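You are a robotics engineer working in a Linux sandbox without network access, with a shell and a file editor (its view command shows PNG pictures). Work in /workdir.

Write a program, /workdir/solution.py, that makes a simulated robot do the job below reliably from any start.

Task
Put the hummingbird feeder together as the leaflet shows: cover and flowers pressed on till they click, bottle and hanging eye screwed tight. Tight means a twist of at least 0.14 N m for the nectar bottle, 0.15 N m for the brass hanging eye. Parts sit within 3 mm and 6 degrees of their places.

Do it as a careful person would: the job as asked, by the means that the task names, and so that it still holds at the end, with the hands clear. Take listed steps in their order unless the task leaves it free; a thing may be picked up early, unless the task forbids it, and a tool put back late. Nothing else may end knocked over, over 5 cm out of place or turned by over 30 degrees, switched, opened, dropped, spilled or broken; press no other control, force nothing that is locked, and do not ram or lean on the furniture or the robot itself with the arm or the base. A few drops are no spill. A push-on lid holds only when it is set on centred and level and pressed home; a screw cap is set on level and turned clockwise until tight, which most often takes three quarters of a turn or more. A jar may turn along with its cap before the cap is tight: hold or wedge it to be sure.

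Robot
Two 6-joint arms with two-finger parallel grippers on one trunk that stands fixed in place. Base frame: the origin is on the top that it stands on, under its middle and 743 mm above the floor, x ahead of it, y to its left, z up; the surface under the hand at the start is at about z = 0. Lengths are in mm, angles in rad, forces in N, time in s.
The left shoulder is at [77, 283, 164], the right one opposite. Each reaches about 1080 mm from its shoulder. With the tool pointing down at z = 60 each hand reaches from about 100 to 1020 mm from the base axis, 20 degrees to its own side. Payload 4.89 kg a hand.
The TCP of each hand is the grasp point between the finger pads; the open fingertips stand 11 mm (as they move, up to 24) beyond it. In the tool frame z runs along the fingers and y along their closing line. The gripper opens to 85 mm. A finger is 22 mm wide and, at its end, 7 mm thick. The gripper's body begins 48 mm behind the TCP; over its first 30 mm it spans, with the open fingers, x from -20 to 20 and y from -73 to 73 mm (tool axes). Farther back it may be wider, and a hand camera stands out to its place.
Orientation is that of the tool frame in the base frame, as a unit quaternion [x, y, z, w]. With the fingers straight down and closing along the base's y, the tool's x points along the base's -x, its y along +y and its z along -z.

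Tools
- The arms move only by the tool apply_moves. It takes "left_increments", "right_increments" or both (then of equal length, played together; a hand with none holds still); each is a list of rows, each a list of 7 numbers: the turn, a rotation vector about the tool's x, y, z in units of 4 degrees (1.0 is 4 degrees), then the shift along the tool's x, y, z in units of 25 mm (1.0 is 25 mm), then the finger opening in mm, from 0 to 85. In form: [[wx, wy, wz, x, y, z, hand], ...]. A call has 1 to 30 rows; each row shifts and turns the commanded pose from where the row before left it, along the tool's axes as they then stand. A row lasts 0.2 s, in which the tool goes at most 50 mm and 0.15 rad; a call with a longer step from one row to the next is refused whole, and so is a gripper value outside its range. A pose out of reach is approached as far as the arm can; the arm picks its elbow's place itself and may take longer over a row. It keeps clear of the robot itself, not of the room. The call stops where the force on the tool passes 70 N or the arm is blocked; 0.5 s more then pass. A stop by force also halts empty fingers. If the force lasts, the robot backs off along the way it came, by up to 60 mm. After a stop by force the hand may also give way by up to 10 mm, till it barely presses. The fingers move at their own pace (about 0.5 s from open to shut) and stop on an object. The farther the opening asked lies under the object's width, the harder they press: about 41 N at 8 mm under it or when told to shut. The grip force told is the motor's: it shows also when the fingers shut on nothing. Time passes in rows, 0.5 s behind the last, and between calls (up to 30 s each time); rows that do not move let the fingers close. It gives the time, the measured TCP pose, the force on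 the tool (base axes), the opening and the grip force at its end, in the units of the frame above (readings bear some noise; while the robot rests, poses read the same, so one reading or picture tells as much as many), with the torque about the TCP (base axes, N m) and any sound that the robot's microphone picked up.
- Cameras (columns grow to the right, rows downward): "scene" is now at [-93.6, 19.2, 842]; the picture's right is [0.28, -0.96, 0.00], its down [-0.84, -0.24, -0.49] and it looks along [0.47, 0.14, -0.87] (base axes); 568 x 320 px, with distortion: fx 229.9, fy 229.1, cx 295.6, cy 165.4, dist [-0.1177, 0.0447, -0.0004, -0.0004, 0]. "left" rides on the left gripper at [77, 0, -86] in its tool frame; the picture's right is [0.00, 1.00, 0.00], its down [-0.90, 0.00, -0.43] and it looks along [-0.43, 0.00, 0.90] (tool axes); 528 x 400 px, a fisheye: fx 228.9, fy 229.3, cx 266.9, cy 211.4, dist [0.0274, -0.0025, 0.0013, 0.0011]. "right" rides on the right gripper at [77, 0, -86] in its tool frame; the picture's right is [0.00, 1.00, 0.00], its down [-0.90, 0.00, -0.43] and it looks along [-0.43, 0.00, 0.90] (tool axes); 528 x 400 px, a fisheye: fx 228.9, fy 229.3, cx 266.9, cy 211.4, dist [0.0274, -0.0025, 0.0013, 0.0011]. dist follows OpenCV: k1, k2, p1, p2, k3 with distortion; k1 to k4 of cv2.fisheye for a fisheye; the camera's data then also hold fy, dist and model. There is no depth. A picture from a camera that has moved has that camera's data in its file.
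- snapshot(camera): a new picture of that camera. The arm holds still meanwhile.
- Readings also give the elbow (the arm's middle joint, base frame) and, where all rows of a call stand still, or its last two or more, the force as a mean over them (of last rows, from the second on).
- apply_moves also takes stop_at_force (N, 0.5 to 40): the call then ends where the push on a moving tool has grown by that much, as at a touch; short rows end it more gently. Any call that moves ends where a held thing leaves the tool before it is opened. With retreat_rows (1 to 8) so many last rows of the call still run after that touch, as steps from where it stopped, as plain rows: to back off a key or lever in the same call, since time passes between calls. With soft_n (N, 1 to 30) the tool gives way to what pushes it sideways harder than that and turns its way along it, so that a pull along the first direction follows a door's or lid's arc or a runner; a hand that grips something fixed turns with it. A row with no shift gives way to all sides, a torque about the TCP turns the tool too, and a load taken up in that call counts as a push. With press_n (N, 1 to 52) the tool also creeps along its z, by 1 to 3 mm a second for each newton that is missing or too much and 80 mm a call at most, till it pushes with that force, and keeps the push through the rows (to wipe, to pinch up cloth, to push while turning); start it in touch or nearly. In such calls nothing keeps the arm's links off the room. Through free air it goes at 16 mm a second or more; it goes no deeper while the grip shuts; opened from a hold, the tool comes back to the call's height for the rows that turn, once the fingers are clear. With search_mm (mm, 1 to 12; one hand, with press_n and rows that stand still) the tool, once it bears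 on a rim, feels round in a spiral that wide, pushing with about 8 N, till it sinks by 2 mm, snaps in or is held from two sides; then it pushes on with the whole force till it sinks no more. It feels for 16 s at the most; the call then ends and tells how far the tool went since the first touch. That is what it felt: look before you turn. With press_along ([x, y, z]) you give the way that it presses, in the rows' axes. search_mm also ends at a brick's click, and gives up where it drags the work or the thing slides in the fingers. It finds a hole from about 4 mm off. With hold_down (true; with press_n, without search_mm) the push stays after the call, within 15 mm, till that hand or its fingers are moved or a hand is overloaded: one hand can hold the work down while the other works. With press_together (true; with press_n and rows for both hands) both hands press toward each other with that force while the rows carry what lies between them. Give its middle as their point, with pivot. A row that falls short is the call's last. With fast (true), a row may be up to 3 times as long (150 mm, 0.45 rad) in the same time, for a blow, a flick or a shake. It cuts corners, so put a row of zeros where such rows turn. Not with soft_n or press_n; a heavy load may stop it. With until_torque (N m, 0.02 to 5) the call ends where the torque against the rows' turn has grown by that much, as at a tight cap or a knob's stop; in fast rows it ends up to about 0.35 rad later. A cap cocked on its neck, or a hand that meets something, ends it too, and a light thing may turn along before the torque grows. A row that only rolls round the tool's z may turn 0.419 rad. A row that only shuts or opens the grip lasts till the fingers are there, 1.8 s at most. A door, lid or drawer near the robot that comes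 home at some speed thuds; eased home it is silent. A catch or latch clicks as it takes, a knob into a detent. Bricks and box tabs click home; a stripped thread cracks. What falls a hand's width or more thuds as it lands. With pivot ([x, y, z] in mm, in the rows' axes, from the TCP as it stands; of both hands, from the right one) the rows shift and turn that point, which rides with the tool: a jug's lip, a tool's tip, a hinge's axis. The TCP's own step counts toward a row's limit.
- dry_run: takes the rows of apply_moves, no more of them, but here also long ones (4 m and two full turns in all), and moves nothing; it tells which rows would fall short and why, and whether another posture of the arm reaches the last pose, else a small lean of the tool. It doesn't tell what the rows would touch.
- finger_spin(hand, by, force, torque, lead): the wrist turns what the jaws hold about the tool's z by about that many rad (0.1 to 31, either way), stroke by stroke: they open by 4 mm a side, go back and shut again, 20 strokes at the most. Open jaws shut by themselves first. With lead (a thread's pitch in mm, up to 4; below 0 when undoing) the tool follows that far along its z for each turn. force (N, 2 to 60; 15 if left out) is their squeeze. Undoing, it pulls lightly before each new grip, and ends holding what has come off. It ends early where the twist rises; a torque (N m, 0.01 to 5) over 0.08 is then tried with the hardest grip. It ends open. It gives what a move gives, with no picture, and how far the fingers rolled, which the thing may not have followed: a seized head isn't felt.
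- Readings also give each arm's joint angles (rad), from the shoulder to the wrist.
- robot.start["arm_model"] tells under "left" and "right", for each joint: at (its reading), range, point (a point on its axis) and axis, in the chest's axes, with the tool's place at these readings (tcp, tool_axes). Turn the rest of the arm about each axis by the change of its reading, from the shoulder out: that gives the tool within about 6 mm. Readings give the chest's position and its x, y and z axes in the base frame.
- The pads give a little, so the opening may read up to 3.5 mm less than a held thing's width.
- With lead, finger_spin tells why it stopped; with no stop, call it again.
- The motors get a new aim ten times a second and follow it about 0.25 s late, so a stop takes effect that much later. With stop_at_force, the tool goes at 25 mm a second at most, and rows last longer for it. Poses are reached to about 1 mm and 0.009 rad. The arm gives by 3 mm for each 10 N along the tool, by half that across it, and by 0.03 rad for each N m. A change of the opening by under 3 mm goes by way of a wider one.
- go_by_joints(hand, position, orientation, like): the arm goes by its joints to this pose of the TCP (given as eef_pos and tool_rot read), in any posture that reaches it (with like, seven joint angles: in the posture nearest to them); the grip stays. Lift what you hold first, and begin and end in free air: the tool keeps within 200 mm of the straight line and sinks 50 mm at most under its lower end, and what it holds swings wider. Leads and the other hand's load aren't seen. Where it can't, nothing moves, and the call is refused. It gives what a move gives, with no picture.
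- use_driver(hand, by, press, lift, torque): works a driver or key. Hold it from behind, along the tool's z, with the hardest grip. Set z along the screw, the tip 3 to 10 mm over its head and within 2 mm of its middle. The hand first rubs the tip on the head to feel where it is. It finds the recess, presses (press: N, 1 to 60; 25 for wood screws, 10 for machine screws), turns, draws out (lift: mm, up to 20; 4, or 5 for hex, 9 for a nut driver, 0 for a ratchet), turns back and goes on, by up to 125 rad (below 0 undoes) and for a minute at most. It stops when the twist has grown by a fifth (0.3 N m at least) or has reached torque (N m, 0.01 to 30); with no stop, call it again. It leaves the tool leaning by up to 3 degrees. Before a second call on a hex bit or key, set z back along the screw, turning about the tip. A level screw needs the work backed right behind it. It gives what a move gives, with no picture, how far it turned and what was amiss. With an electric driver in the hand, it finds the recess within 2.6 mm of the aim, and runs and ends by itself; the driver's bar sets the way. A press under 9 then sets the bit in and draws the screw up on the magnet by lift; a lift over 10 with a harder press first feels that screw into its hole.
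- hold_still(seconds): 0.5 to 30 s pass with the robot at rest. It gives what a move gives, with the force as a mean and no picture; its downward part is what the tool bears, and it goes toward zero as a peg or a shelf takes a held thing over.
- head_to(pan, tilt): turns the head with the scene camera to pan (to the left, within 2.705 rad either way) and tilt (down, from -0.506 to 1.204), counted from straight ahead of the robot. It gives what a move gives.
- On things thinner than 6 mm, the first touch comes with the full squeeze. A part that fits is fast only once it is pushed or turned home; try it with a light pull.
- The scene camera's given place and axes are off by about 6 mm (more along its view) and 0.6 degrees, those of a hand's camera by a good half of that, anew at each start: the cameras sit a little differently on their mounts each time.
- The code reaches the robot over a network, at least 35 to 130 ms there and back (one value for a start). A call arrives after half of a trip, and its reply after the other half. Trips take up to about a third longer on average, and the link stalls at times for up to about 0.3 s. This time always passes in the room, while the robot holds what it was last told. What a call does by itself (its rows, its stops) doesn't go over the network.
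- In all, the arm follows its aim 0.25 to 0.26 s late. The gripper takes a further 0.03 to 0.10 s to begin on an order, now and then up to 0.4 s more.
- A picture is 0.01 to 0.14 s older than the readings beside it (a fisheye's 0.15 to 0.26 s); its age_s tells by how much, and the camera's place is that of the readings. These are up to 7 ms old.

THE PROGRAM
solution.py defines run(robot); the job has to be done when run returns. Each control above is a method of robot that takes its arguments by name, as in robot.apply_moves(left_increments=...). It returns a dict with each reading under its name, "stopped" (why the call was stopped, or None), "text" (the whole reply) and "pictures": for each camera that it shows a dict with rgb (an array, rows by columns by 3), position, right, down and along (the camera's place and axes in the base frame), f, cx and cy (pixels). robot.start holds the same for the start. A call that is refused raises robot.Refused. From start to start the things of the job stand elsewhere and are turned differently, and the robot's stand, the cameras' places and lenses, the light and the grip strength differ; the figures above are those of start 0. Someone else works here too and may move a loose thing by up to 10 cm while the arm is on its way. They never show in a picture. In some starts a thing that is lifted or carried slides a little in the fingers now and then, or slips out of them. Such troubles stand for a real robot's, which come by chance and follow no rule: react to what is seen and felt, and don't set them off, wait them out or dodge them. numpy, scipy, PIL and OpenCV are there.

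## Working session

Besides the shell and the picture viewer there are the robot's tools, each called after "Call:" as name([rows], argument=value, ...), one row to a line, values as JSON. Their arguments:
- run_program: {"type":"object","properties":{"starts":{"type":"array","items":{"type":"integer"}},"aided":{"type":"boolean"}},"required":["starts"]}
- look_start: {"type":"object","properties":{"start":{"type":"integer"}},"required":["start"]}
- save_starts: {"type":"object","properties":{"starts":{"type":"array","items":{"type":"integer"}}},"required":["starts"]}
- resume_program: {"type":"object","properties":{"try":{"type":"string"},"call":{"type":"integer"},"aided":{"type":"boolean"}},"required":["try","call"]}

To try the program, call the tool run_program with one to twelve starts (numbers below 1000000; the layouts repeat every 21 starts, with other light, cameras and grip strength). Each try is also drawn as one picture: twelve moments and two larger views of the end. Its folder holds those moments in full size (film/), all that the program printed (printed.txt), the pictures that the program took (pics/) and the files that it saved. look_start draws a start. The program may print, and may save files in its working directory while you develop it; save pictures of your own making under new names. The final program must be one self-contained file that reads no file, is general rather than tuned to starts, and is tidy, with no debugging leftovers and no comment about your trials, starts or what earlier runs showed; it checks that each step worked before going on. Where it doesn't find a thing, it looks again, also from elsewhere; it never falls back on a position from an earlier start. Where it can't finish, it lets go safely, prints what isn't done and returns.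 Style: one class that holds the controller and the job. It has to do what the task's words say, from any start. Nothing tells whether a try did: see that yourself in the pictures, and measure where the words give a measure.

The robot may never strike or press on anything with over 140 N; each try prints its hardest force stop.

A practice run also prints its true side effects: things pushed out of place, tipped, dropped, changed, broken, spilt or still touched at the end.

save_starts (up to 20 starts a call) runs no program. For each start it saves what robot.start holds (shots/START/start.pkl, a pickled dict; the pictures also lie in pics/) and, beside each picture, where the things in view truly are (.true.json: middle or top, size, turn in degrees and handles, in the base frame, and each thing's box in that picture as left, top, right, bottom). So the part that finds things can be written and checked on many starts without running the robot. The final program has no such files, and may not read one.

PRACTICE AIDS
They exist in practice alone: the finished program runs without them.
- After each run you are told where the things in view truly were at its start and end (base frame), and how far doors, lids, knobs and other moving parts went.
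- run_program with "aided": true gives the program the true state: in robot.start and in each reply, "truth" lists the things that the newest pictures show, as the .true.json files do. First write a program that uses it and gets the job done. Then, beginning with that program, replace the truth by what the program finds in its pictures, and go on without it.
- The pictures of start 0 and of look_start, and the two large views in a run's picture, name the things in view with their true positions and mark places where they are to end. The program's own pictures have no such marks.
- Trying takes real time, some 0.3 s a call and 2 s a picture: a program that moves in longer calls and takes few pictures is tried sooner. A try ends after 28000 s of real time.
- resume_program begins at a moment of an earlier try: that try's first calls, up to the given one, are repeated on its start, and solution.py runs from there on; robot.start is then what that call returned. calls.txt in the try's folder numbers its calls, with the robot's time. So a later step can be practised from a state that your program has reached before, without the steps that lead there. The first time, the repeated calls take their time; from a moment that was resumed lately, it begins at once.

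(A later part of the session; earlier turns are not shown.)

```bash
cd /workdir; ls; wc -l src/*; wc runs/024_start3/log.txt; grep -n "DRY" runs/024_start3/log.txt | head -40
```

```text
build.sh
col.py
dev.py
drytest.py
e1.py
e10.py
e11.py
e12.py
e13.py
e14.py
e15.py
e2.py
e3.py
e4.py
e5.py
e6.py
e7.py
e8.py
e9.py
ed.py
lib.py
meas.py
mont.py
pics
pr.sh
rect.py
runs
shots
show.py
solution.py
src
start0
t1.py
t10.py
t11.py
t12.py
t13.py
t14.py
t15.py
t16.py
t17.py
t18.py
t19.py
t2.py
t3.py
t4.py
t5.py
t6.py
t7.py
t8.py
t9.py
tab.py
v
x1.py
x2.py
x3.py
   78 src/a_head.py
  149 src/b_parts.py
   82 src/c_camera.py
  149 src/d_arm.py
  197 src/e_vision.py
   85 src/f_edges.py
  176 src/g1_motion.py
  185 src/g2_seeing.py
  211 src/g3_handling.py
  243 src/g4_job.py
 1555 total
  140  2220 12094 runs/024_start3/log.txt
2:76s c25 p10 DRY 0 0.0 right hand would fall short: row 1, 2, 3, 4, 5, 6, 7, 8, 9, 10, 11, 12, 13, 14, 15, 16, 17, 18, 19, 20, 21, 22, 23, 24, 25, 26, 27, 28, 29, 30 (row 1: the arm would meet the other arm; short by 33.0 mm and 0.14 rad; no clear posture reaches the last pose from here) [ -70.  -80.  -86.  -96. -107. -114. -124. -128. -123. -125.] (1.1)
3:76s c26 p10 DRY 0.3 0.0 right hand would fall short: row 2, 3, 4, 5, 6, 7, 8, 9, 10, 11, 12, 13, 14, 15, 16, 17, 18, 19, 20, 21, 22, 23, 24, 25, 26, 27, 28, 29, 30 (row 2: the arm would meet the other arm; short by 105.0 mm and 0.0 rad; no clear posture reaches the last pose from here) [ -47.  -60.  -72.  -83.  -90.  -93. -103. -111. -115. -118.] (1.2)
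4:76s c27 p10 DRY 0.6 0.0 right hand would fall short: row 7, 8, 9, 10, 11, 12, 13, 14, 15, 16, 17, 18, 19, 20, 21, 22, 23, 24, 25, 26, 27, 28, 29, 30 (row 7: the arm would meet the other arm; short by 5.0 mm and 0.0 rad; no clear posture reaches the last pose from here) [ -16.  -30.  -44.  -57.  -70.  -81.  -88.  -92.  -96. -104.] (1.3)
5:76s c28 p10 DRY 0.6 1.6 right hand would fall short: row 2, 3, 4, 5, 6, 7, 8, 9, 10, 11, 12, 13, 14, 15, 16, 17, 18, 19, 20, 21, 22, 23, 24, 25, 26, 27, 28, 29, 30 (row 2: the arm would meet the other arm; short by 199.0 mm and 0.0 rad; no clear posture reaches the last pose from here) [ -35.  -45.  -53.  -59.  -61.  -68.  -73.  -85.  -96. -104.] (-0.3)
6:76s c29 p10 DRY 0.6 3.1 right hand would fall short: row 2, 3, 4, 5, 6, 7, 8, 9, 10, 11, 12, 13, 14, 15, 16, 17, 18, 19, 20, 21, 22, 23, 24, 25, 26, 27, 28, 29, 30 (row 2: the arm would meet the other arm; short by 85.0 mm and 0.0 rad; no clear posture reaches the last pose from here) [ -45.  -58.  -71.  -82.  -91.  -94.  -97. -100. -103. -105.] (-1.9)
7:76s c30 p10 DRY 0.9 3.1 right hand would fall short: row 8, 9, 10, 11, 12, 13, 14, 15, 16, 17, 18, 19, 20, 21, 22, 23, 24, 25, 26, 27, 28, 29, 30 (row 8: the arm would meet the other arm; short by 3.0 mm and 0.0 rad; no clear posture reaches the last pose from here) [ -9. -24. -38. -52. -65. -77. -87. -93. -96. -98.] (-1.9)
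```

```bash
cd /workdir; cat src/g4_job*; cat x2.py x3.py build.sh
```

```text
    # ------------------------------------------------------------ putting parts on

    def seats(self, kind):
        """Poses in which a part of this kind is home on the feeder as it now stands."""
        base, places, spins = self.feeder[:2][-1].pose, [np.zeros(3)], YAWS[::6] if kind == "cover" else YAWS
        if kind == "flower":
            filled = [thing.pose[:3, 3] for thing in self.feeder if thing.kind == "flower"]
            places = [hole for hole in HOLES if all(np.linalg.norm(apply(base, hole) - flower) > 25 for flower in filled)]
        elif kind in ("roof", "cup", "eye"):
            places = [apply(inverse(base) @ self.of_kind("bottle")[0].pose, 192 * UP)]
        return np.array([frame([*apply(base, place)[:2], FITS[kind][3]], turn(UP * (yaw_of(base) + spin)))
                         for place in places for spin in spins])

    def bring(self, part):
        """Carries the held part to the feeder, measures both, and holds the part over its seat. Gives that seat."""
        hand, (rim, _, _, home) = part.hand, FITS[part.kind]
        aside = 45 + max(radius for radius, _ in SHAPES[part.kind]["profile"])
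        for number in range(4):
            tools = self.seats(part.kind) @ inverse(part.in_hand)
            clear = self.feeder_top() + 22 - home
            rise = max(clear, self.feeder_top() + 0.9 * aside - tools[0, 2, 3]) + 50 * number
            lookouts = (tools + frame(rise * UP) - np.eye(4)) @ frame([-aside, 0, 0])
            room = np.minimum(self.workable(hand, tools, 0.5, part.width + 8), self.workable(hand, lookouts))
            cost = abs(self.roll(hand, tools) - (2.6 if part.kind in PITCH else self.roll(hand) / 2)) - 0.5 * np.minimum(room, 6)
            for k in [k for k in np.argsort(cost) if room[k] >= 0][:6]:
                if self.travel(hand, lookouts[k], [tools[k]]):
                    break
            else:
                raise RuntimeError(f"no way to the feeder with the {NAMES[part.kind]}")
            view = self.look(hand)
            self.fit_held(view)
            if self.fit_feeder([view]):
                seat = self.seats(part.kind)[k]
                tool = seat @ inverse(part.in_hand)
                if gap(tool, tools[k]) < 30 and np.linalg.norm(turn_vector(tool[:3, :3] @ tools[k][:3, :3].T)) < 0.35:
                    self.move(hand, shifted(tool, clear * UP), 15.0)
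                    self.carried()
                    return seat
        raise RuntimeError("the feeder is not to be seen")

    def hold_at(self, pose):
        """Brings the held part's foot over the place of this pose."""
        part = self.held
        for _ in range(3):
            error = (pose - self.carried())[:3, 3]
            if np.linalg.norm(error * [1, 1, 0.3]) < 0.45 * FITS[part.kind][2]:
                return
            self.move(part.hand, pose @ inverse(part.in_hand), 6.0, stop_at_force=4.0)

    def tap(self, part, aim, depth):
        """Lowers the held part from this pose until it touches, by this depth at most. Gives its pose then."""
        self.hold_at(aim)
        force = 4.0 if part.kind in SNAPS else 2.5
        return self.lower(shifted(self.carried(), (aim[2, 3] - depth - part.pose[2, 3]) * UP), force, 0.8)

    def feel_in(self, part, seat):
        """Taps the held part on the likeliest spots round its seat until it sinks in. Feels for the rod's tip first."""
        rim, sink, capture, home = FITS[part.kind]
        spots = np.stack(np.meshgrid(*[np.arange(-4, 4.1, 0.25)] * 2), -1).reshape(-1, 2)
        belief = (1 + (spots ** 2).sum(1) / 2.5) ** -3
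        catches = np.exp(-(np.linalg.norm(spots[:, None] - spots, axis=-1) / capture) ** 4)
        start = rim + 5
        if part.kind == "eye":
            rim = self.tap(part, shifted(seat, [4, 0, start - home]), 10)[2, 3]
            start = rim + 2.5
        for _ in range(24):
            if part.pose[2, 3] < start:
                self.lift(start - part.pose[2, 3])
            pose = self.tap(part, shifted(seat, [*spots[np.argmax(catches @ belief)], start - home]), start - rim + sink + 2.5)
            if pose[2, 3] < rim - 0.6 * sink:
                return
            belief *= 1 - 0.85 * np.exp(-(np.linalg.norm(spots - (pose - seat)[:2, 3], axis=1) / capture) ** 4)
            rim = max(rim, pose[2, 3] - 0.3)
            start = rim + 2.5
        raise RuntimeError(f"the {NAMES[part.kind]} does not go in")

    def last_sound(self):
        """The last thing heard of the snap joints during this step: "snap" as one takes, "pop" as one springs open."""
        return ([None] + [sound for sound in self.sounds if sound in ("snap", "pop")])[-1]

    def press(self, part):
        """Pushes the held part down to its seat, harder each time until it clicks if it is to click."""
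        home = FITS[part.kind][3]
        for force in (4.0, 5.5, 7.0, 9.0):
            if self.carried()[2, 3] > home + 8:
                self.lower(shifted(part.pose, (home + 5 - part.pose[2, 3]) * UP), 3.0, 2.5)
            self.lower(shifted(part.pose, (home - 6 - part.pose[2, 3]) * UP), force, 0.5)
            if part.pose[2, 3] < home + 2.5 and (self.last_sound() == "snap" or part.kind not in SNAPS):
                break
            self.lift(1.0)

    def press_back(self, part):
        """Pushes down through the held part if a snap joint under it has sprung open."""
        for force in (6.0, 10.0, 16.0):
            if self.last_sound() == "pop":
                self.lift(0.5)
                self.lower(shifted(part.pose, -8 * UP), force, 0.5)

    def twist(self, part, angle, step, press, **options):
        """Turns the held part clockwise about the thread's axis while pressing on it. Gives the torque against that."""
        pose = self.carried()
        angles = yaw_of(pose) - np.linspace(0, angle, int(angle / step) + 2)[1:31]
        poses = [frame([*part.axis, pose[2, 3]], turn(UP * each)) @ inverse(part.in_hand) for each in angles]
        self.play(part.hand, poses, press_n=press, **options)
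        self.carried()
        return self.reading[part.hand + "_ft_torque"][2]

    def wind_back(self, part):
        """Lets go of a part that is being screwed on, turns the wrist back and takes the grip that is best for turning."""
        hand, pose, (height, depth, width) = part.hand, self.carried(), TWIST_GRIPS[part.kind]
        back = np.pi if part.kind == "eye" else 2.75 - self.roll(hand)
        foot = frame([*part.axis, max(pose[2, 3], FITS[part.kind][3])], turn(UP * (yaw_of(self.tool(hand)) + np.pi + back)))
        part.grip, part.opening = height * UP, 42.0
        part.in_hand = inverse(frame((height - depth + fingertip(width)) * UP, fingers_down(0)))
        self.fingers(hand, part.opening)
        count = int(back / 0.35) + 1
        self.call("apply_moves", **{hand + "_increments": [[0, 0, -np.degrees(back) / 4 / count, 0, 0, 0, part.opening]] * count})
        self.settle(hand, foot @ inverse(part.in_hand), 0.7)
        self.shut(hand, width)
        part.width = self.width(hand)

    def screw(self, part):
        """Turns the held part, stroke by stroke until it resists and then in short steps. Tells whether it got tight."""
        hand, torques, turned = part.hand, [], 0.0
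        self.square(part)
        part.axis = self.carried()[:2, 3]
        while turned < 2 * np.pi * (2 + 6 / PITCH[part.kind]) and len(torques) < 18:
            if self.roll(hand) < -2.5 or torques and part.grip[2] != TWIST_GRIPS[part.kind][0]:
                self.wind_back(part)
            self.press_back(part)
            before = self.roll(hand)
            if torques:
                torques.append(self.twist(part, 0.08, 0.041, min(4.4 + 0.6 * len(torques), 12.0)))
            else:
                self.twist(part, before + 2.75, 0.135, 4.0, until_torque=0.08)
                torques = [0.0] * bool(self.reading["stopped"])
            turned += max(before - self.roll(hand), 0.08)
            if sum(sorted(torques)[-3:]) > 3 * TIGHT:
                return True
            if len(torques) > 3 and np.mean(torques[-3:]) < 0.06:
                torques = []
        return False

    def inspect(self, part):
        """Looks at a part that was put on and measures how high it sits. Tells whether it is on the feeder."""
        home, left_at = FITS[part.kind][3], part.pose[2, 3]
        part.pose = frame(min(self.seats(part.kind), key=lambda seat: gap(seat, part.pose))[:3, 3], turn(UP * yaw_of(part.pose)))
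        self.feeder.append(part)
        for roll in (self.roll(part.hand) / 2, 2.0, -2.0):
            views = self.view_feeder(part.hand, middle_of(part.kind, part.pose)[2], 170 + extent(part.kind)[1], 0.8, roll)
            trials = []
            for above in {0, 3, max(round(left_at - home), 0)}:
                trial = SimpleNamespace(kind=part.kind, pose=shifted(part.pose, above * UP))
                agreement = fit_edges(views, [([trial], frame(trial.pose[:3, 3]), [0.2, 0.2, 3, 0, 0, 0])], self.others(part))
                trials.append((agreement * (self.shows(trial, views[0]) > 0.2), trial.pose[2, 3]))
            if max(trials)[0] > 0.3:
                part.pose[2, 3] = max(trials)[1]
                return True
        self.feeder.remove(part)
        part.pose = frame(part.pose[:3, 3] * [1, 1, 0])
        return False

    def grip_again(self, part):
        """Takes hold of a part that is on the feeder but not yet home."""
        choice = self.best_grasp(part, [part.hand])
        if choice:
            self.fingers(part.hand, choice[2])
        if not (choice and self.travel(part.hand, choice[1] @ frame(-HOVER * UP)) and self.fit_feeder([self.look(part.hand)])):
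            raise RuntimeError(f"no way back to the {NAMES[part.kind]}")
        self.grip(part, *(self.best_grasp(part, [part.hand]) or choice))
        self.feeder.remove(part)

    def mount(self, kind):
        """Puts one part on the feeder, makes it fast, and checks by ear and by sight that it is home."""
        part, fresh, tight = self.feeder[-1], self.feeder[-1].fast, True
        if fresh:
            part, self.sounds = self.fetch(kind), []
            self.feel_in(part, self.bring(part))
        else:
            self.grip_again(part)
        if kind in PITCH:
            tight = self.screw(part)
        else:
            self.press(part)
        self.press_back(part)
        part.opening = part.width + 8 if kind == "flower" else part.opening
        self.let_go()
        if not self.inspect(part):
            raise RuntimeError(f"the {NAMES[kind]} did not stay on")
        clicked = self.last_sound() == "snap" or self.last_sound() is None and kind not in SNAPS
        part.fast = tight and (clicked or not fresh) and part.pose[2, 3] < FITS[kind][3] + 2.0
        if not part.fast:
            raise RuntimeError(f"the {NAMES[kind]} is not home yet")
        if not clicked:
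            print(f"The {NAMES[kind]} looks home, but a snap joint was not heard to take.")
        part.pose[2, 3] = FITS[kind][3]

    def recover(self):
        """Leaves the hands empty and free after a step that went wrong."""
        for _ in range(3):
            try:
                if self.held:
                    over_feeder = gap(self.carried(), self.feeder[0].pose) < 60
                    self.lift(max(self.feeder_top() + 20 - self.held.pose[2, 3], 0) * over_feeder)
                    self.put_down()
            except (RuntimeError, self.robot.Refused) as trouble:
                print(f"While setting a part down: {trouble}")
        if self.held:
            self.lower(shifted(self.held.pose, -(self.held.pose[2, 3] + 20) * UP), 3.0, 4.0)
            self.let_go()
        part, self.dropped = self.dropped, None
        if part:
            self.fingers(part.hand, part.opening)
            self.back_off(part.hand)
            if min(gap(seat, part.pose) for seat in self.seats(part.kind)) > 8 or not self.inspect(part):
                part.pose = frame(part.pose[:3, 3] * [1, 1, 0])

    def assemble(self):
        self.survey()
        for number, kind in enumerate(ORDER):
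            for _ in range(7):
                try:
                    self.mount(kind)
                    break
                except (RuntimeError, self.robot.Refused) as trouble:
                    print(f"Trying again: {trouble}")
                    self.recover()
            else:
                raise RuntimeError("still to go on: " + ", ".join(NAMES[kind] for kind in ORDER[number:]))

    def run(self):
        try:
            self.assemble()
            print("The feeder is put together.")
        except (RuntimeError, self.robot.Refused) as trouble:
            print(f"Not done: {trouble}")
        for hand in HANDS:
            self.park(hand)


def run(robot):
    FeederJob(robot).run()


import pickle,time,traceback
np.set_printoptions(precision=1,suppress=True,linewidth=200)
SAVE=True;CAP=1300;MAXTROUBLE=5
def f1(v): return '('+' '.join(f'{x:.1f}' for x in np.ravel(v))+')'
class Stop(Exception):pass
LOG=open('log.txt','w');_print=print;TROUBLE=[]
def print(*a):
    _print(*a);_print(*a,file=LOG,flush=True);TROUBLE.append(a)
    if len(TROUBLE)>MAXTROUBLE:raise Stop()
class Dev(FeederJob):
    n=0;truth=[];calls=0;t0=time.time()
    def log(self,*a): _print(f"{self.reading['t']:.0f}s c{self.calls} p{self.n}",*a,file=LOG,flush=True)
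    def call(self,control,**kw):
        self.calls+=1
        if self.reading['t']>CAP:raise Stop()
        super().call(control,**kw)
        h=re.findall(r"heard: (.*)", self.reading["text"])
        if h:self.log('HEARD',h)
        if self.reading['stopped'] and 'as much as' not in self.reading['stopped'] and 'until_torque' not in kw:self.log('STOP',self.reading['stopped'][:150])
    def look(self,c):
        self.calls+=1
        r=self.robot.snapshot(camera=c);self.n+=1;self.truth=r.get('truth') or []
        v=self.view_of(c,r['pictures'][c]);v['n']=self.n
        if SAVE:pickle.dump({'pic':r['pictures'][c],'last':{k:v for k,v in self.reading.items() if k!='pictures'},'truth':self.truth,'corr':self.correction[c],'hand':c,'corrs':dict(self.correction),'cal':set(self.calibrated),
          'things':[(t.kind,t.pose,t in self.feeder,t is self.held) for t in self.things],'in_hand':self.held.in_hand if self.held else None},open(f'{self.n:03d}.pkl','wb'))
        return v
    def err(self,t):
        T=[x for x in self.truth if x['name'].endswith(t.kind)]
        if not T:return ''
        m=t.pose[:3,3] if t.kind=='leaflet' else middle_of(t.kind,t.pose);x=min(T,key=lambda x:np.linalg.norm(m-x['centre']))
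        return f"err{f1(m-x['centre'])} t{x['tilt']}"+(f" dyaw{np.degrees(wrap(yaw_of(t.pose)-np.radians(x['yaw']),np.pi/2)):.0f}" if t.kind in('cover','dish','eye') else '')
    def survey(self):
        super().survey();self.log('SURVEY',self.missing(),' '.join(f"{t.kind[:3]}({t.pose[0,3]:.0f},{t.pose[1,3]:.0f}"+(f" y{np.degrees(yaw_of(t.pose)):.0f})" if t.kind=='leaflet' else ')') for t in self.things))
    def recognise(self,part,views,reach=150.):
        b=part.pose;r=super().recognise(part,views,reach)
        self.log(' rec',part.kind,len(views),r,f1(part.pose[:3,3]),f'tilt{np.degrees(tilt_of(part.pose)):.0f} moved{gap(b,part.pose):.1f}',self.err(part));return r
    def fit_feeder(self,views):
        b=self.feeder[0].pose;r=super().fit_feeder(views)
        self.log(' feeder',r,f1(self.feeder[0].pose[:2,3]),f'moved{gap(b,self.feeder[0].pose):.1f}',self.err(self.feeder[:2][-1]),*[f'rod{f1(apply(t.pose,192*UP)[:2])}' for t in self.feeder if t.kind=='bottle']);return r
    def calibrate(self,hand):
        if hand not in self.calibrated:
            super().calibrate(hand);C=self.correction[hand];self.log('CAL',hand,f1(C[:3,3]),f1(np.degrees(turn_vector(C[:3,:3]))*10),self.err(self.feeder[0]))
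    def grip(self,part,hand,grasp,opening,width):
        super().grip(part,hand,grasp,opening,width)
        self.log('GRIP',part.kind,hand,f'w{self.width(hand)} lean{np.degrees(np.pi-tilt_of(grasp)):.0f} roll{self.roll(hand):.1f}',f1(apply(part.in_hand,part.grip)))
    def fit_held(self,view):
        p=self.held;b=p.in_hand;super().fit_held(view)
        self.log(' held',p.kind,'shift',f1(apply(p.in_hand,p.grip)-apply(b,p.grip)),'deg',f1(np.degrees(turn_vector(p.in_hand[:3,:3]@b[:3,:3].T))),self.err(p))
    def lower(self,pose,force,step):
        r=super().lower(pose,force,step);h=self.held.hand
        self.log('  low',f'f{force}',f1(r[:3,3]),'stop' if self.reading['stopped'] else '',f1(self.reading[h+'_wrist_force']));return r
    def feel_in(self,part,seat):
        self.log('FEEL',part.kind,f1(seat[:3,3]));super().feel_in(part,seat)
    def twist(self,part,angle,step,press,**kw):
        r=super().twist(part,angle,step,press,**kw)
        self.log('  tw',f'{angle:.2f} roll{self.roll(part.hand):.2f} T{r:.2f}',f1(part.pose[:3,3]),f1(self.reading[part.hand+'_wrist_force']),'stop' if self.reading['stopped'] else '');return r
    def wind_back(self,part):
        super().wind_back(part);self.log('  wb',f'w{part.width} roll{self.roll(part.hand):.2f}',f1(self.carried()[:3,3]),f1(self.reading[part.hand+'_wrist_force']),f"T{self.reading[part.hand+'_ft_torque'][2]:.2f}")
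    def put_down(self):
        p=self.held;super().put_down();self.log('PUT',p.kind,f1(p.pose[:3,3]),f'tilt{np.degrees(tilt_of(p.pose)):.0f}')
    def inspect(self,part):
        r=super().inspect(part);self.log('INSPECT',part.kind,r,f'{part.pose[2,3]-FITS[part.kind][3]:.1f}',self.err(part),f'real{time.time()-self.t0:.0f}',[(x['name'].split()[-1],x['yaw']) for x in self.truth if x['name'].split()[-1] in('dish','cover')]);return r
def run(robot):
    try:Dev(robot).run()
    except Stop:_print('capped')
    except Exception:_print(traceback.format_exc()[-1500:])
class Dev(Dev):
    def mount(self,kind):
        if kind!='flower':super().mount(kind)
    def survey(self):
        first=not self.feeder
        super().survey()
        if first:
            self.park('left')
            base=self.shoulder['left']*[1,1,0];out=unit([89,-75,0]);yaw=np.arctan2(-out[1],-out[0])
            for lean,spin in((0,0),(.3,0),(.6,0),(.6,np.pi/2),(.6,np.pi),(.9,np.pi)):
                axes=fingers_down(yaw,lean)@turn(UP*spin)
                poses=[frame(base+out*260+300*UP,axes)]+[frame(base+out*r+42*UP,axes) for r in np.arange(230,85,-5)]
                before,rows=self.tool('right'),[]
                for p in poses:
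                    st,before=inverse(before)@p,p;rows.append([*map(float,turn_vector(st[:3,:3])/np.radians(4)),*map(float,st[:3,3]/25),42.])
                try:r=self.robot.dry_run(right_increments=rows)['text']
                except Exception as e:r=str(e)
                self.calls+=1
                self.log('DRY',lean,f'{spin:.1f}',r[:420],np.round(self.room_from_other('right',np.array(poses),self.tool('left')))[1::3],f1(self.roll('right',poses[-1])))
#!/bin/bash
# build.sh [tail.py]: solution.py from src (+ a development tail)
cd /workdir; cat src/*.py > solution.py; for t in "$@"; do cat $t >> solution.py; done
```

```bash
cd /workdir; sed -n '1p;8,200p' runs/024_start3/log.txt
```

```text
54s c23 p10 SURVEY [] cov(136,229) dis(331,34) blo(309,-186) roo(296,527) lea(618,313 y-97) cup(246,347) flo(371,162) flo(149,-36) flo(176,44) flo(152,105) eye(388,241) bot(224,-192)
83s c32 p11  feeder True (330.2 33.6) moved1.1 err(0.2 1.6 -0.0) t0 dyaw0
87s c34 p12  feeder True (331.8 31.4) moved2.7 err(1.8 -0.6 0.0) t0 dyaw0
91s c36 p13  feeder True (330.3 30.3) moved1.8 err(0.3 -1.7 0.0) t0 dyaw0
96s c38 p14  feeder True (328.3 32.1) moved2.6 err(-1.7 0.1 0.0) t0 dyaw0
96s c38 p14 CAL right (1.7 -1.2 -0.6) (-2.9 0.3 0.1) err(0.2 0.1 0.0) t0 dyaw0
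105s c41 p15  rec cover 1 True (136.0 232.3 0.0) tilt0 moved2.4 err(0.0 1.3 -0.6) t0 dyaw1
112s c45 p16  rec cover 2 True (136.1 232.1 0.0) tilt0 moved0.2 err(0.1 1.1 -0.6) t0 dyaw1
121s c49 p16 GRIP cover right w40.0 lean0 roll0.1 (-0.0 0.0 15.5)
126s c52 p17  held cover shift (0.5 -0.0 11.1) deg (-0.3 -0.1 -0.8) err(0.5 0.7 0.5) t0 dyaw-1
126s c52 p17  feeder True (330.7 32.4) moved0.7 err(0.7 0.4 0.0) t0 dyaw0
129s c53 p17 FEEL cover (330.7 32.4 23.0)
134s c55 p17   low f4.0 (329.7 32.0 24.6)  (0.4 0.9 0.4)
136s c56 p17 HEARD ['snap']
136s c56 p17   low f4.0 (330.2 31.9 23.5) stop (0.5 0.5 -1.1)
141s c60 p18  feeder True (330.3 32.0) moved0.6 err(0.3 -0.0 -0.6) t0 dyaw-1
141s c60 p18 INSPECT cover True 0.4 err(0.3 -0.0 -0.2) t0 dyaw-1 real151 [('dish', 3.0), ('cover', -86.0)]
146s c62 p19  rec bottle 1 True (222.6 -192.2 0.0) tilt0 moved1.8 err(1.6 0.8 0.0) t0
150s c65 p20  rec bottle 2 True (222.3 -192.3 0.0) tilt0 moved0.3 err(1.3 0.7 0.0) t0
168s c74 p20 GRIP bottle right w5.7 lean0 roll-0.2 (-0.6 0.0 8.3)
177s c77 p21  held bottle shift (2.1 0.0 -0.0) deg (0.1 -0.2 0.0) err(0.7 0.4 0.3) t0
177s c77 p21  feeder True (329.8 32.6) moved0.8 err(-0.2 0.6 -0.6) t0 dyaw-1
179s c78 p21 FEEL bottle (329.8 32.6 34.0)
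186s c80 p21   low f2.5 (330.4 32.6 40.5) stop (1.7 -1.0 -0.6)
192s c81 p21   tw 5.44 roll-1.29 T0.00 (330.1 33.5 38.8) (1.3 1.2 2.9) 
195s c82 p21   tw 1.46 roll-2.75 T0.02 (330.9 29.9 38.3) (0.6 -2.3 2.1) 
204s c87 p21   wb w23.9 roll2.75 (331.8 31.3 38.8) (0.8 -3.0 3.8) T0.02
211s c88 p21   tw 5.50 roll-1.28 T0.04 (330.4 34.4 36.8) (1.0 2.6 5.3) 
214s c89 p21   tw 1.47 roll-2.75 T0.03 (330.5 30.8 36.1) (3.2 -1.8 3.7) 
224s c95 p21   wb w23.3 roll2.75 (330.8 33.2 37.0) (0.4 -2.8 3.1) T-0.01
230s c96 p21   tw 5.50 roll-0.82 T-0.04 (331.5 30.5 34.8) (1.1 1.2 0.2) stop
231s c97 p21   tw 0.08 roll-0.89 T0.11 (331.7 28.8 34.7) (3.2 -3.4 5.3) 
232s c98 p21   tw 0.08 roll-0.97 T0.19 (329.6 33.2 34.1) (1.0 -2.6 4.2) 
233s c99 p21   tw 0.08 roll-1.05 T0.18 (330.0 33.6 34.1) (0.5 -0.5 4.4) 
234s c100 p21   tw 0.08 roll-1.12 T0.19 (331.2 32.9 33.9) (0.2 0.8 5.4) 
235s c101 p21   tw 0.08 roll-1.20 T0.23 (330.6 32.7 33.9) (-0.8 -0.8 7.1) 
241s c105 p22  feeder True (332.1 32.0) moved2.4 err(0.1 0.0 -0.6) t0 dyaw1 rod(332.1 32.0)
241s c105 p22 INSPECT bottle True 0.4 err(0.1 0.0 0.4) t0 real257 [('dish', -65.0), ('cover', -154.0)]
254s c109 p23  feeder True (333.2 34.5) moved2.7 err(1.2 2.5 -0.6) t0 dyaw-1 rod(332.7 34.4)
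260s c111 p24  feeder True (329.4 33.5) moved3.9 err(-2.6 1.5 -0.6) t0 dyaw-0 rod(329.3 32.9)
263s c113 p25  feeder True (331.7 30.6) moved3.7 err(-0.3 -1.4 -0.6) t0 dyaw-0 rod(331.9 30.2)
268s c115 p26  feeder True (334.9 30.8) moved3.2 err(2.9 -1.2 -0.6) t0 dyaw-0 rod(335.0 31.4)
268s c115 p26 CAL left (1.3 -0.3 0.5) (-2.7 1.3 -3.6) err(0.7 1.0 0.0) t0 dyaw1
277s c118 p27  rec roof 1 True (300.3 528.5 -0.0) tilt0 moved3.0 err(1.3 1.5 -0.8) t0
287s c122 p28  rec roof 2 True (300.2 528.3 0.0) tilt0 moved0.2 err(1.2 1.3 -0.8) t0
296s c127 p28 GRIP roof left w23.9 lean0 roll0.1 (-0.1 0.0 18.1)
307s c131 p29  held roof shift (0.8 0.7 0.2) deg (-0.3 0.3 0.0) err(0.6 0.3 -0.4) t0
307s c131 p29  feeder True (332.3 31.6) moved0.6 err(0.3 -0.4 -0.6) t0 dyaw-0 rod(332.4 32.1)
310s c132 p29 FEEL roof (332.4 32.1 156.0)
318s c135 p29   low f2.5 (331.7 31.8 199.6)  (0.5 0.3 -0.7)
322s c136 p29   low f3.0 (332.8 32.9 161.7)  (-0.6 -0.6 0.1)
325s c137 p29   low f4.0 (332.3 32.8 156.6) stop (0.4 -0.6 0.4)
330s c141 p30  feeder True (332.2 31.7) moved0.1 err(0.2 -0.3 -0.6) t0 dyaw-1 rod(332.3 32.1)
330s c141 p30 INSPECT roof True -0.1 err(1.4 0.3 -0.9) t0 real348 [('dish', -65.0), ('cover', -154.0)]
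340s c144 p31  rec cup 1 True (247.5 348.1 -0.0) tilt0 moved1.8 err(0.5 0.1 -0.0) t0
344s c147 p32  rec cup 2 True (247.5 347.7 0.0) tilt0 moved0.4 err(0.5 -0.3 0.0) t0
354s c152 p32 GRIP cup right w48.0 lean0 roll-0.1 (-0.3 0.0 10.4)
360s c155 p33  held cup shift (-0.3 -0.2 0.3) deg (-0.1 0.2 0.0) err(0.8 0.5 -0.1) t0
360s c155 p33  feeder True (332.2 31.8) moved0.1 err(0.2 -0.2 -0.6) t0 dyaw-1 rod(332.3 32.3)
362s c156 p33 FEEL cup (332.3 32.3 191.5)
368s c160 p33   low f2.5 (332.8 33.0 225.4) stop (-0.4 -0.4 -0.1)
375s c165 p33   low f2.5 (332.9 32.1 217.7)  (1.4 -0.6 -1.0)
378s c166 p33   low f3.0 (332.6 32.6 196.7)  (0.0 0.1 0.5)
381s c167 p33   low f4.0 (331.6 32.4 190.8) stop (0.3 0.2 0.4)
386s c171 p34  feeder True (332.2 31.8) moved0.1 err(0.2 -0.2 -0.6) t0 dyaw0 rod(332.2 32.0)
386s c171 p34 INSPECT cup True -0.3 err(1.2 0.3 0.2) t0 real403 [('dish', -65.0), ('cover', -154.0)]
392s c173 p35  rec eye 1 True (390.2 242.6 0.0) tilt0 moved3.0 err(1.2 0.6 -0.7) t0 dyaw-2
396s c176 p36  rec eye 2 True (389.9 242.4 -0.0) tilt0 moved0.3 err(0.9 0.4 -0.7) t0 dyaw-2
406s c181 p36 GRIP eye right w6.0 lean0 roll-0.4 (-0.1 0.0 12.8)
423s c186 p37  held eye shift (0.3 0.0 0.3) deg (-0.2 0.4 -0.1) err(-0.3 0.1 -0.3) t0 dyaw-0
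423s c186 p37  feeder True (331.4 31.8) moved0.8 err(-0.6 -0.2 -0.6) t0 dyaw0 rod(331.4 32.0)
425s c187 p37 FEEL eye (331.4 32.0 219.5)
430s c190 p37   low f2.5 (335.4 31.3 225.9) stop (-0.1 0.3 0.1)
436s c195 p37   low f2.5 (331.5 30.8 222.9) stop (-1.4 0.2 0.3)
443s c196 p37   tw 5.32 roll-1.43 T0.01 (331.7 30.9 222.2) (-0.8 0.3 4.4) 
446s c197 p37   tw 1.32 roll-2.76 T0.06 (331.3 31.0 222.0) (-0.9 -0.7 3.2) 
454s c203 p37   wb w5.8 roll0.39 (331.2 30.8 222.0) (-1.1 0.8 -0.3) T0.03
459s c204 p37   tw 3.14 roll-2.75 T0.04 (332.1 31.1 221.6) (-0.6 -0.9 6.4) 
466s c208 p37   wb w6.1 roll0.39 (331.5 30.6 221.4) (1.6 -0.2 0.8) T0.06
471s c209 p37   tw 3.14 roll-2.75 T0.03 (331.5 31.2 221.0) (3.0 -0.3 5.0) 
481s c216 p37   wb w6.0 roll0.38 (331.4 31.1 220.6) (0.5 -0.4 -0.1) T-0.02
486s c217 p37   tw 3.13 roll-2.75 T0.00 (331.5 31.3 220.1) (2.1 -0.2 3.2) 
492s c221 p37   wb w6.1 roll0.39 (331.3 30.5 220.2) (0.6 -0.6 -0.6) T-0.03
498s c222 p37   tw 3.14 roll-2.76 T0.03 (331.7 31.9 219.6) (0.9 -0.5 3.4) 
504s c226 p37   wb w6.1 roll0.38 (332.0 31.3 220.2) (-0.3 0.2 -0.9) T0.04
509s c227 p37   tw 3.13 roll-2.75 T0.05 (331.8 31.3 219.7) (0.7 -0.2 4.0) 
516s c231 p37   wb w5.9 roll0.40 (332.2 31.3 219.7) (-1.9 1.0 0.1) T-0.01
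521s c232 p37   tw 3.15 roll-2.75 T0.02 (331.5 30.6 219.2) (-0.1 -0.8 4.5) 
528s c236 p37   wb w5.8 roll0.39 (331.5 30.5 219.4) (0.7 -0.1 0.8) T-0.01
531s c237 p37   tw 3.14 roll-0.65 T-0.09 (331.2 30.9 219.2) (0.9 0.5 0.6) stop
532s c238 p37   tw 0.08 roll-0.72 T0.07 (331.3 31.0 219.2) (-0.3 -0.4 5.0) 
533s c239 p37   tw 0.08 roll-0.79 T0.10 (331.3 31.2 219.1) (-0.8 -0.6 4.4) 
534s c240 p37   tw 0.08 roll-0.88 T0.14 (331.3 31.1 219.1) (0.7 0.0 4.5) 
534s c241 p37   tw 0.08 roll-0.96 T0.17 (331.8 31.3 219.2) (-0.4 0.8 7.6) 
536s c242 p37   tw 0.08 roll-1.04 T0.15 (331.7 30.7 219.1) (0.5 0.6 7.6) 
536s c243 p37   tw 0.08 roll-1.11 T0.14 (331.7 30.6 219.0) (0.6 0.5 6.9) 
538s c244 p37   tw 0.08 roll-1.19 T0.24 (331.6 30.8 219.0) (1.8 0.1 6.7) 
538s c245 p37 HEARD ['pop']
538s c245 p37   tw 0.08 roll-1.27 T0.15 (331.4 31.4 218.8) (-1.9 -0.1 8.9) 
541s c247 p37   low f6.0 (331.4 31.3 218.8) stop (-1.2 0.4 0.6)
545s c249 p37   low f10.0 (331.5 31.3 218.9) stop (0.5 0.8 0.2)
550s c251 p37   low f16.0 (331.5 31.0 218.9) stop (-0.3 0.3 1.1)
551s c252 p37   tw 0.08 roll-1.35 T0.24 (331.9 31.6 219.0) (-0.9 -1.3 9.2) 
554s c254 p37   low f6.0 (331.9 31.6 219.0) stop (-0.8 -0.4 1.4)
558s c256 p37   low f10.0 (330.9 30.7 218.9) stop (0.3 -0.5 -0.3)
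564s c258 p37   low f16.0 (331.0 31.3 218.8) stop (-0.3 0.4 0.9)
570s c262 p38  feeder True (332.1 31.1) moved1.0 err(1.1 0.1 -0.6) t0 dyaw10 rod(331.9 31.2)
570s c262 p38 INSPECT eye True -0.3 err(0.1 0.3 -0.4) t0 dyaw1 real656 [('dish', -68.0), ('cover', -164.0)]
Trying again: the hanging eye is not home yet
574s c265 p39  feeder True (331.9 30.8) moved0.3 err(0.9 -0.2 -0.6) t0 dyaw10 rod(331.8 30.9)
584s c270 p39 GRIP eye right w5.9 lean0 roll-1.4 (-0.0 0.0 12.9)
587s c272 p39   low f6.0 (331.8 31.6 219.5) stop (-0.5 -0.5 0.2)
591s c274 p39   low f10.0 (332.1 31.4 219.3) stop (0.3 -1.1 0.3)
596s c276 p39   low f16.0 (332.3 31.4 219.5) stop (0.2 -0.7 0.4)
597s c277 p39   tw 1.39 roll-1.39 T-0.02 (332.0 32.5 219.2) (-1.0 0.5 -0.7) stop
600s c279 p39   low f6.0 (332.0 32.7 219.2) stop (-0.9 -0.2 0.9)
604s c281 p39   low f10.0 (332.2 32.5 219.3) stop (-0.6 -0.2 -0.6)
609s c283 p39   low f16.0 (332.4 32.4 219.3) stop (-0.1 1.2 0.8)
610s c284 p39   tw 0.08 roll-1.46 T0.23 (331.9 30.6 219.1) (1.3 -0.7 6.9) 
612s c286 p39   low f6.0 (331.8 30.5 219.1) stop (0.1 0.3 1.0)
616s c288 p39   low f10.0 (331.7 30.8 219.1) stop (-0.5 -0.6 0.2)
621s c290 p39   low f16.0 (332.0 31.4 219.2)  (-2.9 -0.9 13.0)
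622s c291 p39   tw 0.08 roll-1.54 T0.22 (333.0 30.8 219.2) (-0.4 1.4 4.9) 
625s c293 p39   low f6.0 (332.9 30.3 219.4) stop (-0.1 0.5 0.6)
630s c295 p39   low f10.0 (332.6 30.1 219.4) stop (-0.4 -0.2 1.3)
634s c297 p39   low f16.0 (332.6 30.1 219.4) stop (-0.3 1.8 1.2)
635s c298 p39   tw 0.08 roll-1.62 T0.18 (332.3 30.4 219.4) (-1.8 -0.1 7.0) 
638s c300 p39   low f6.0 (331.9 31.1 219.3) stop (-0.6 0.1 0.3)
641s c302 p39   low f10.0 (332.1 31.0 219.3) stop (-0.1 0.2 0.9)
646s c304 p39   low f16.0 (332.3 31.0 219.3) stop (0.9 -0.3 0.8)
652s c308 p40  feeder True (332.5 30.8) moved0.7 err(0.5 -0.2 -0.6) t0 dyaw25 rod(332.4 30.9)
652s c308 p40 INSPECT eye True -0.2 err(0.4 -0.1 -0.4) t0 dyaw0 real781 [('dish', -73.0), ('cover', -179.0)]
The hanging eye looks home, but a snap joint was not heard to take.
The feeder is put together.
```

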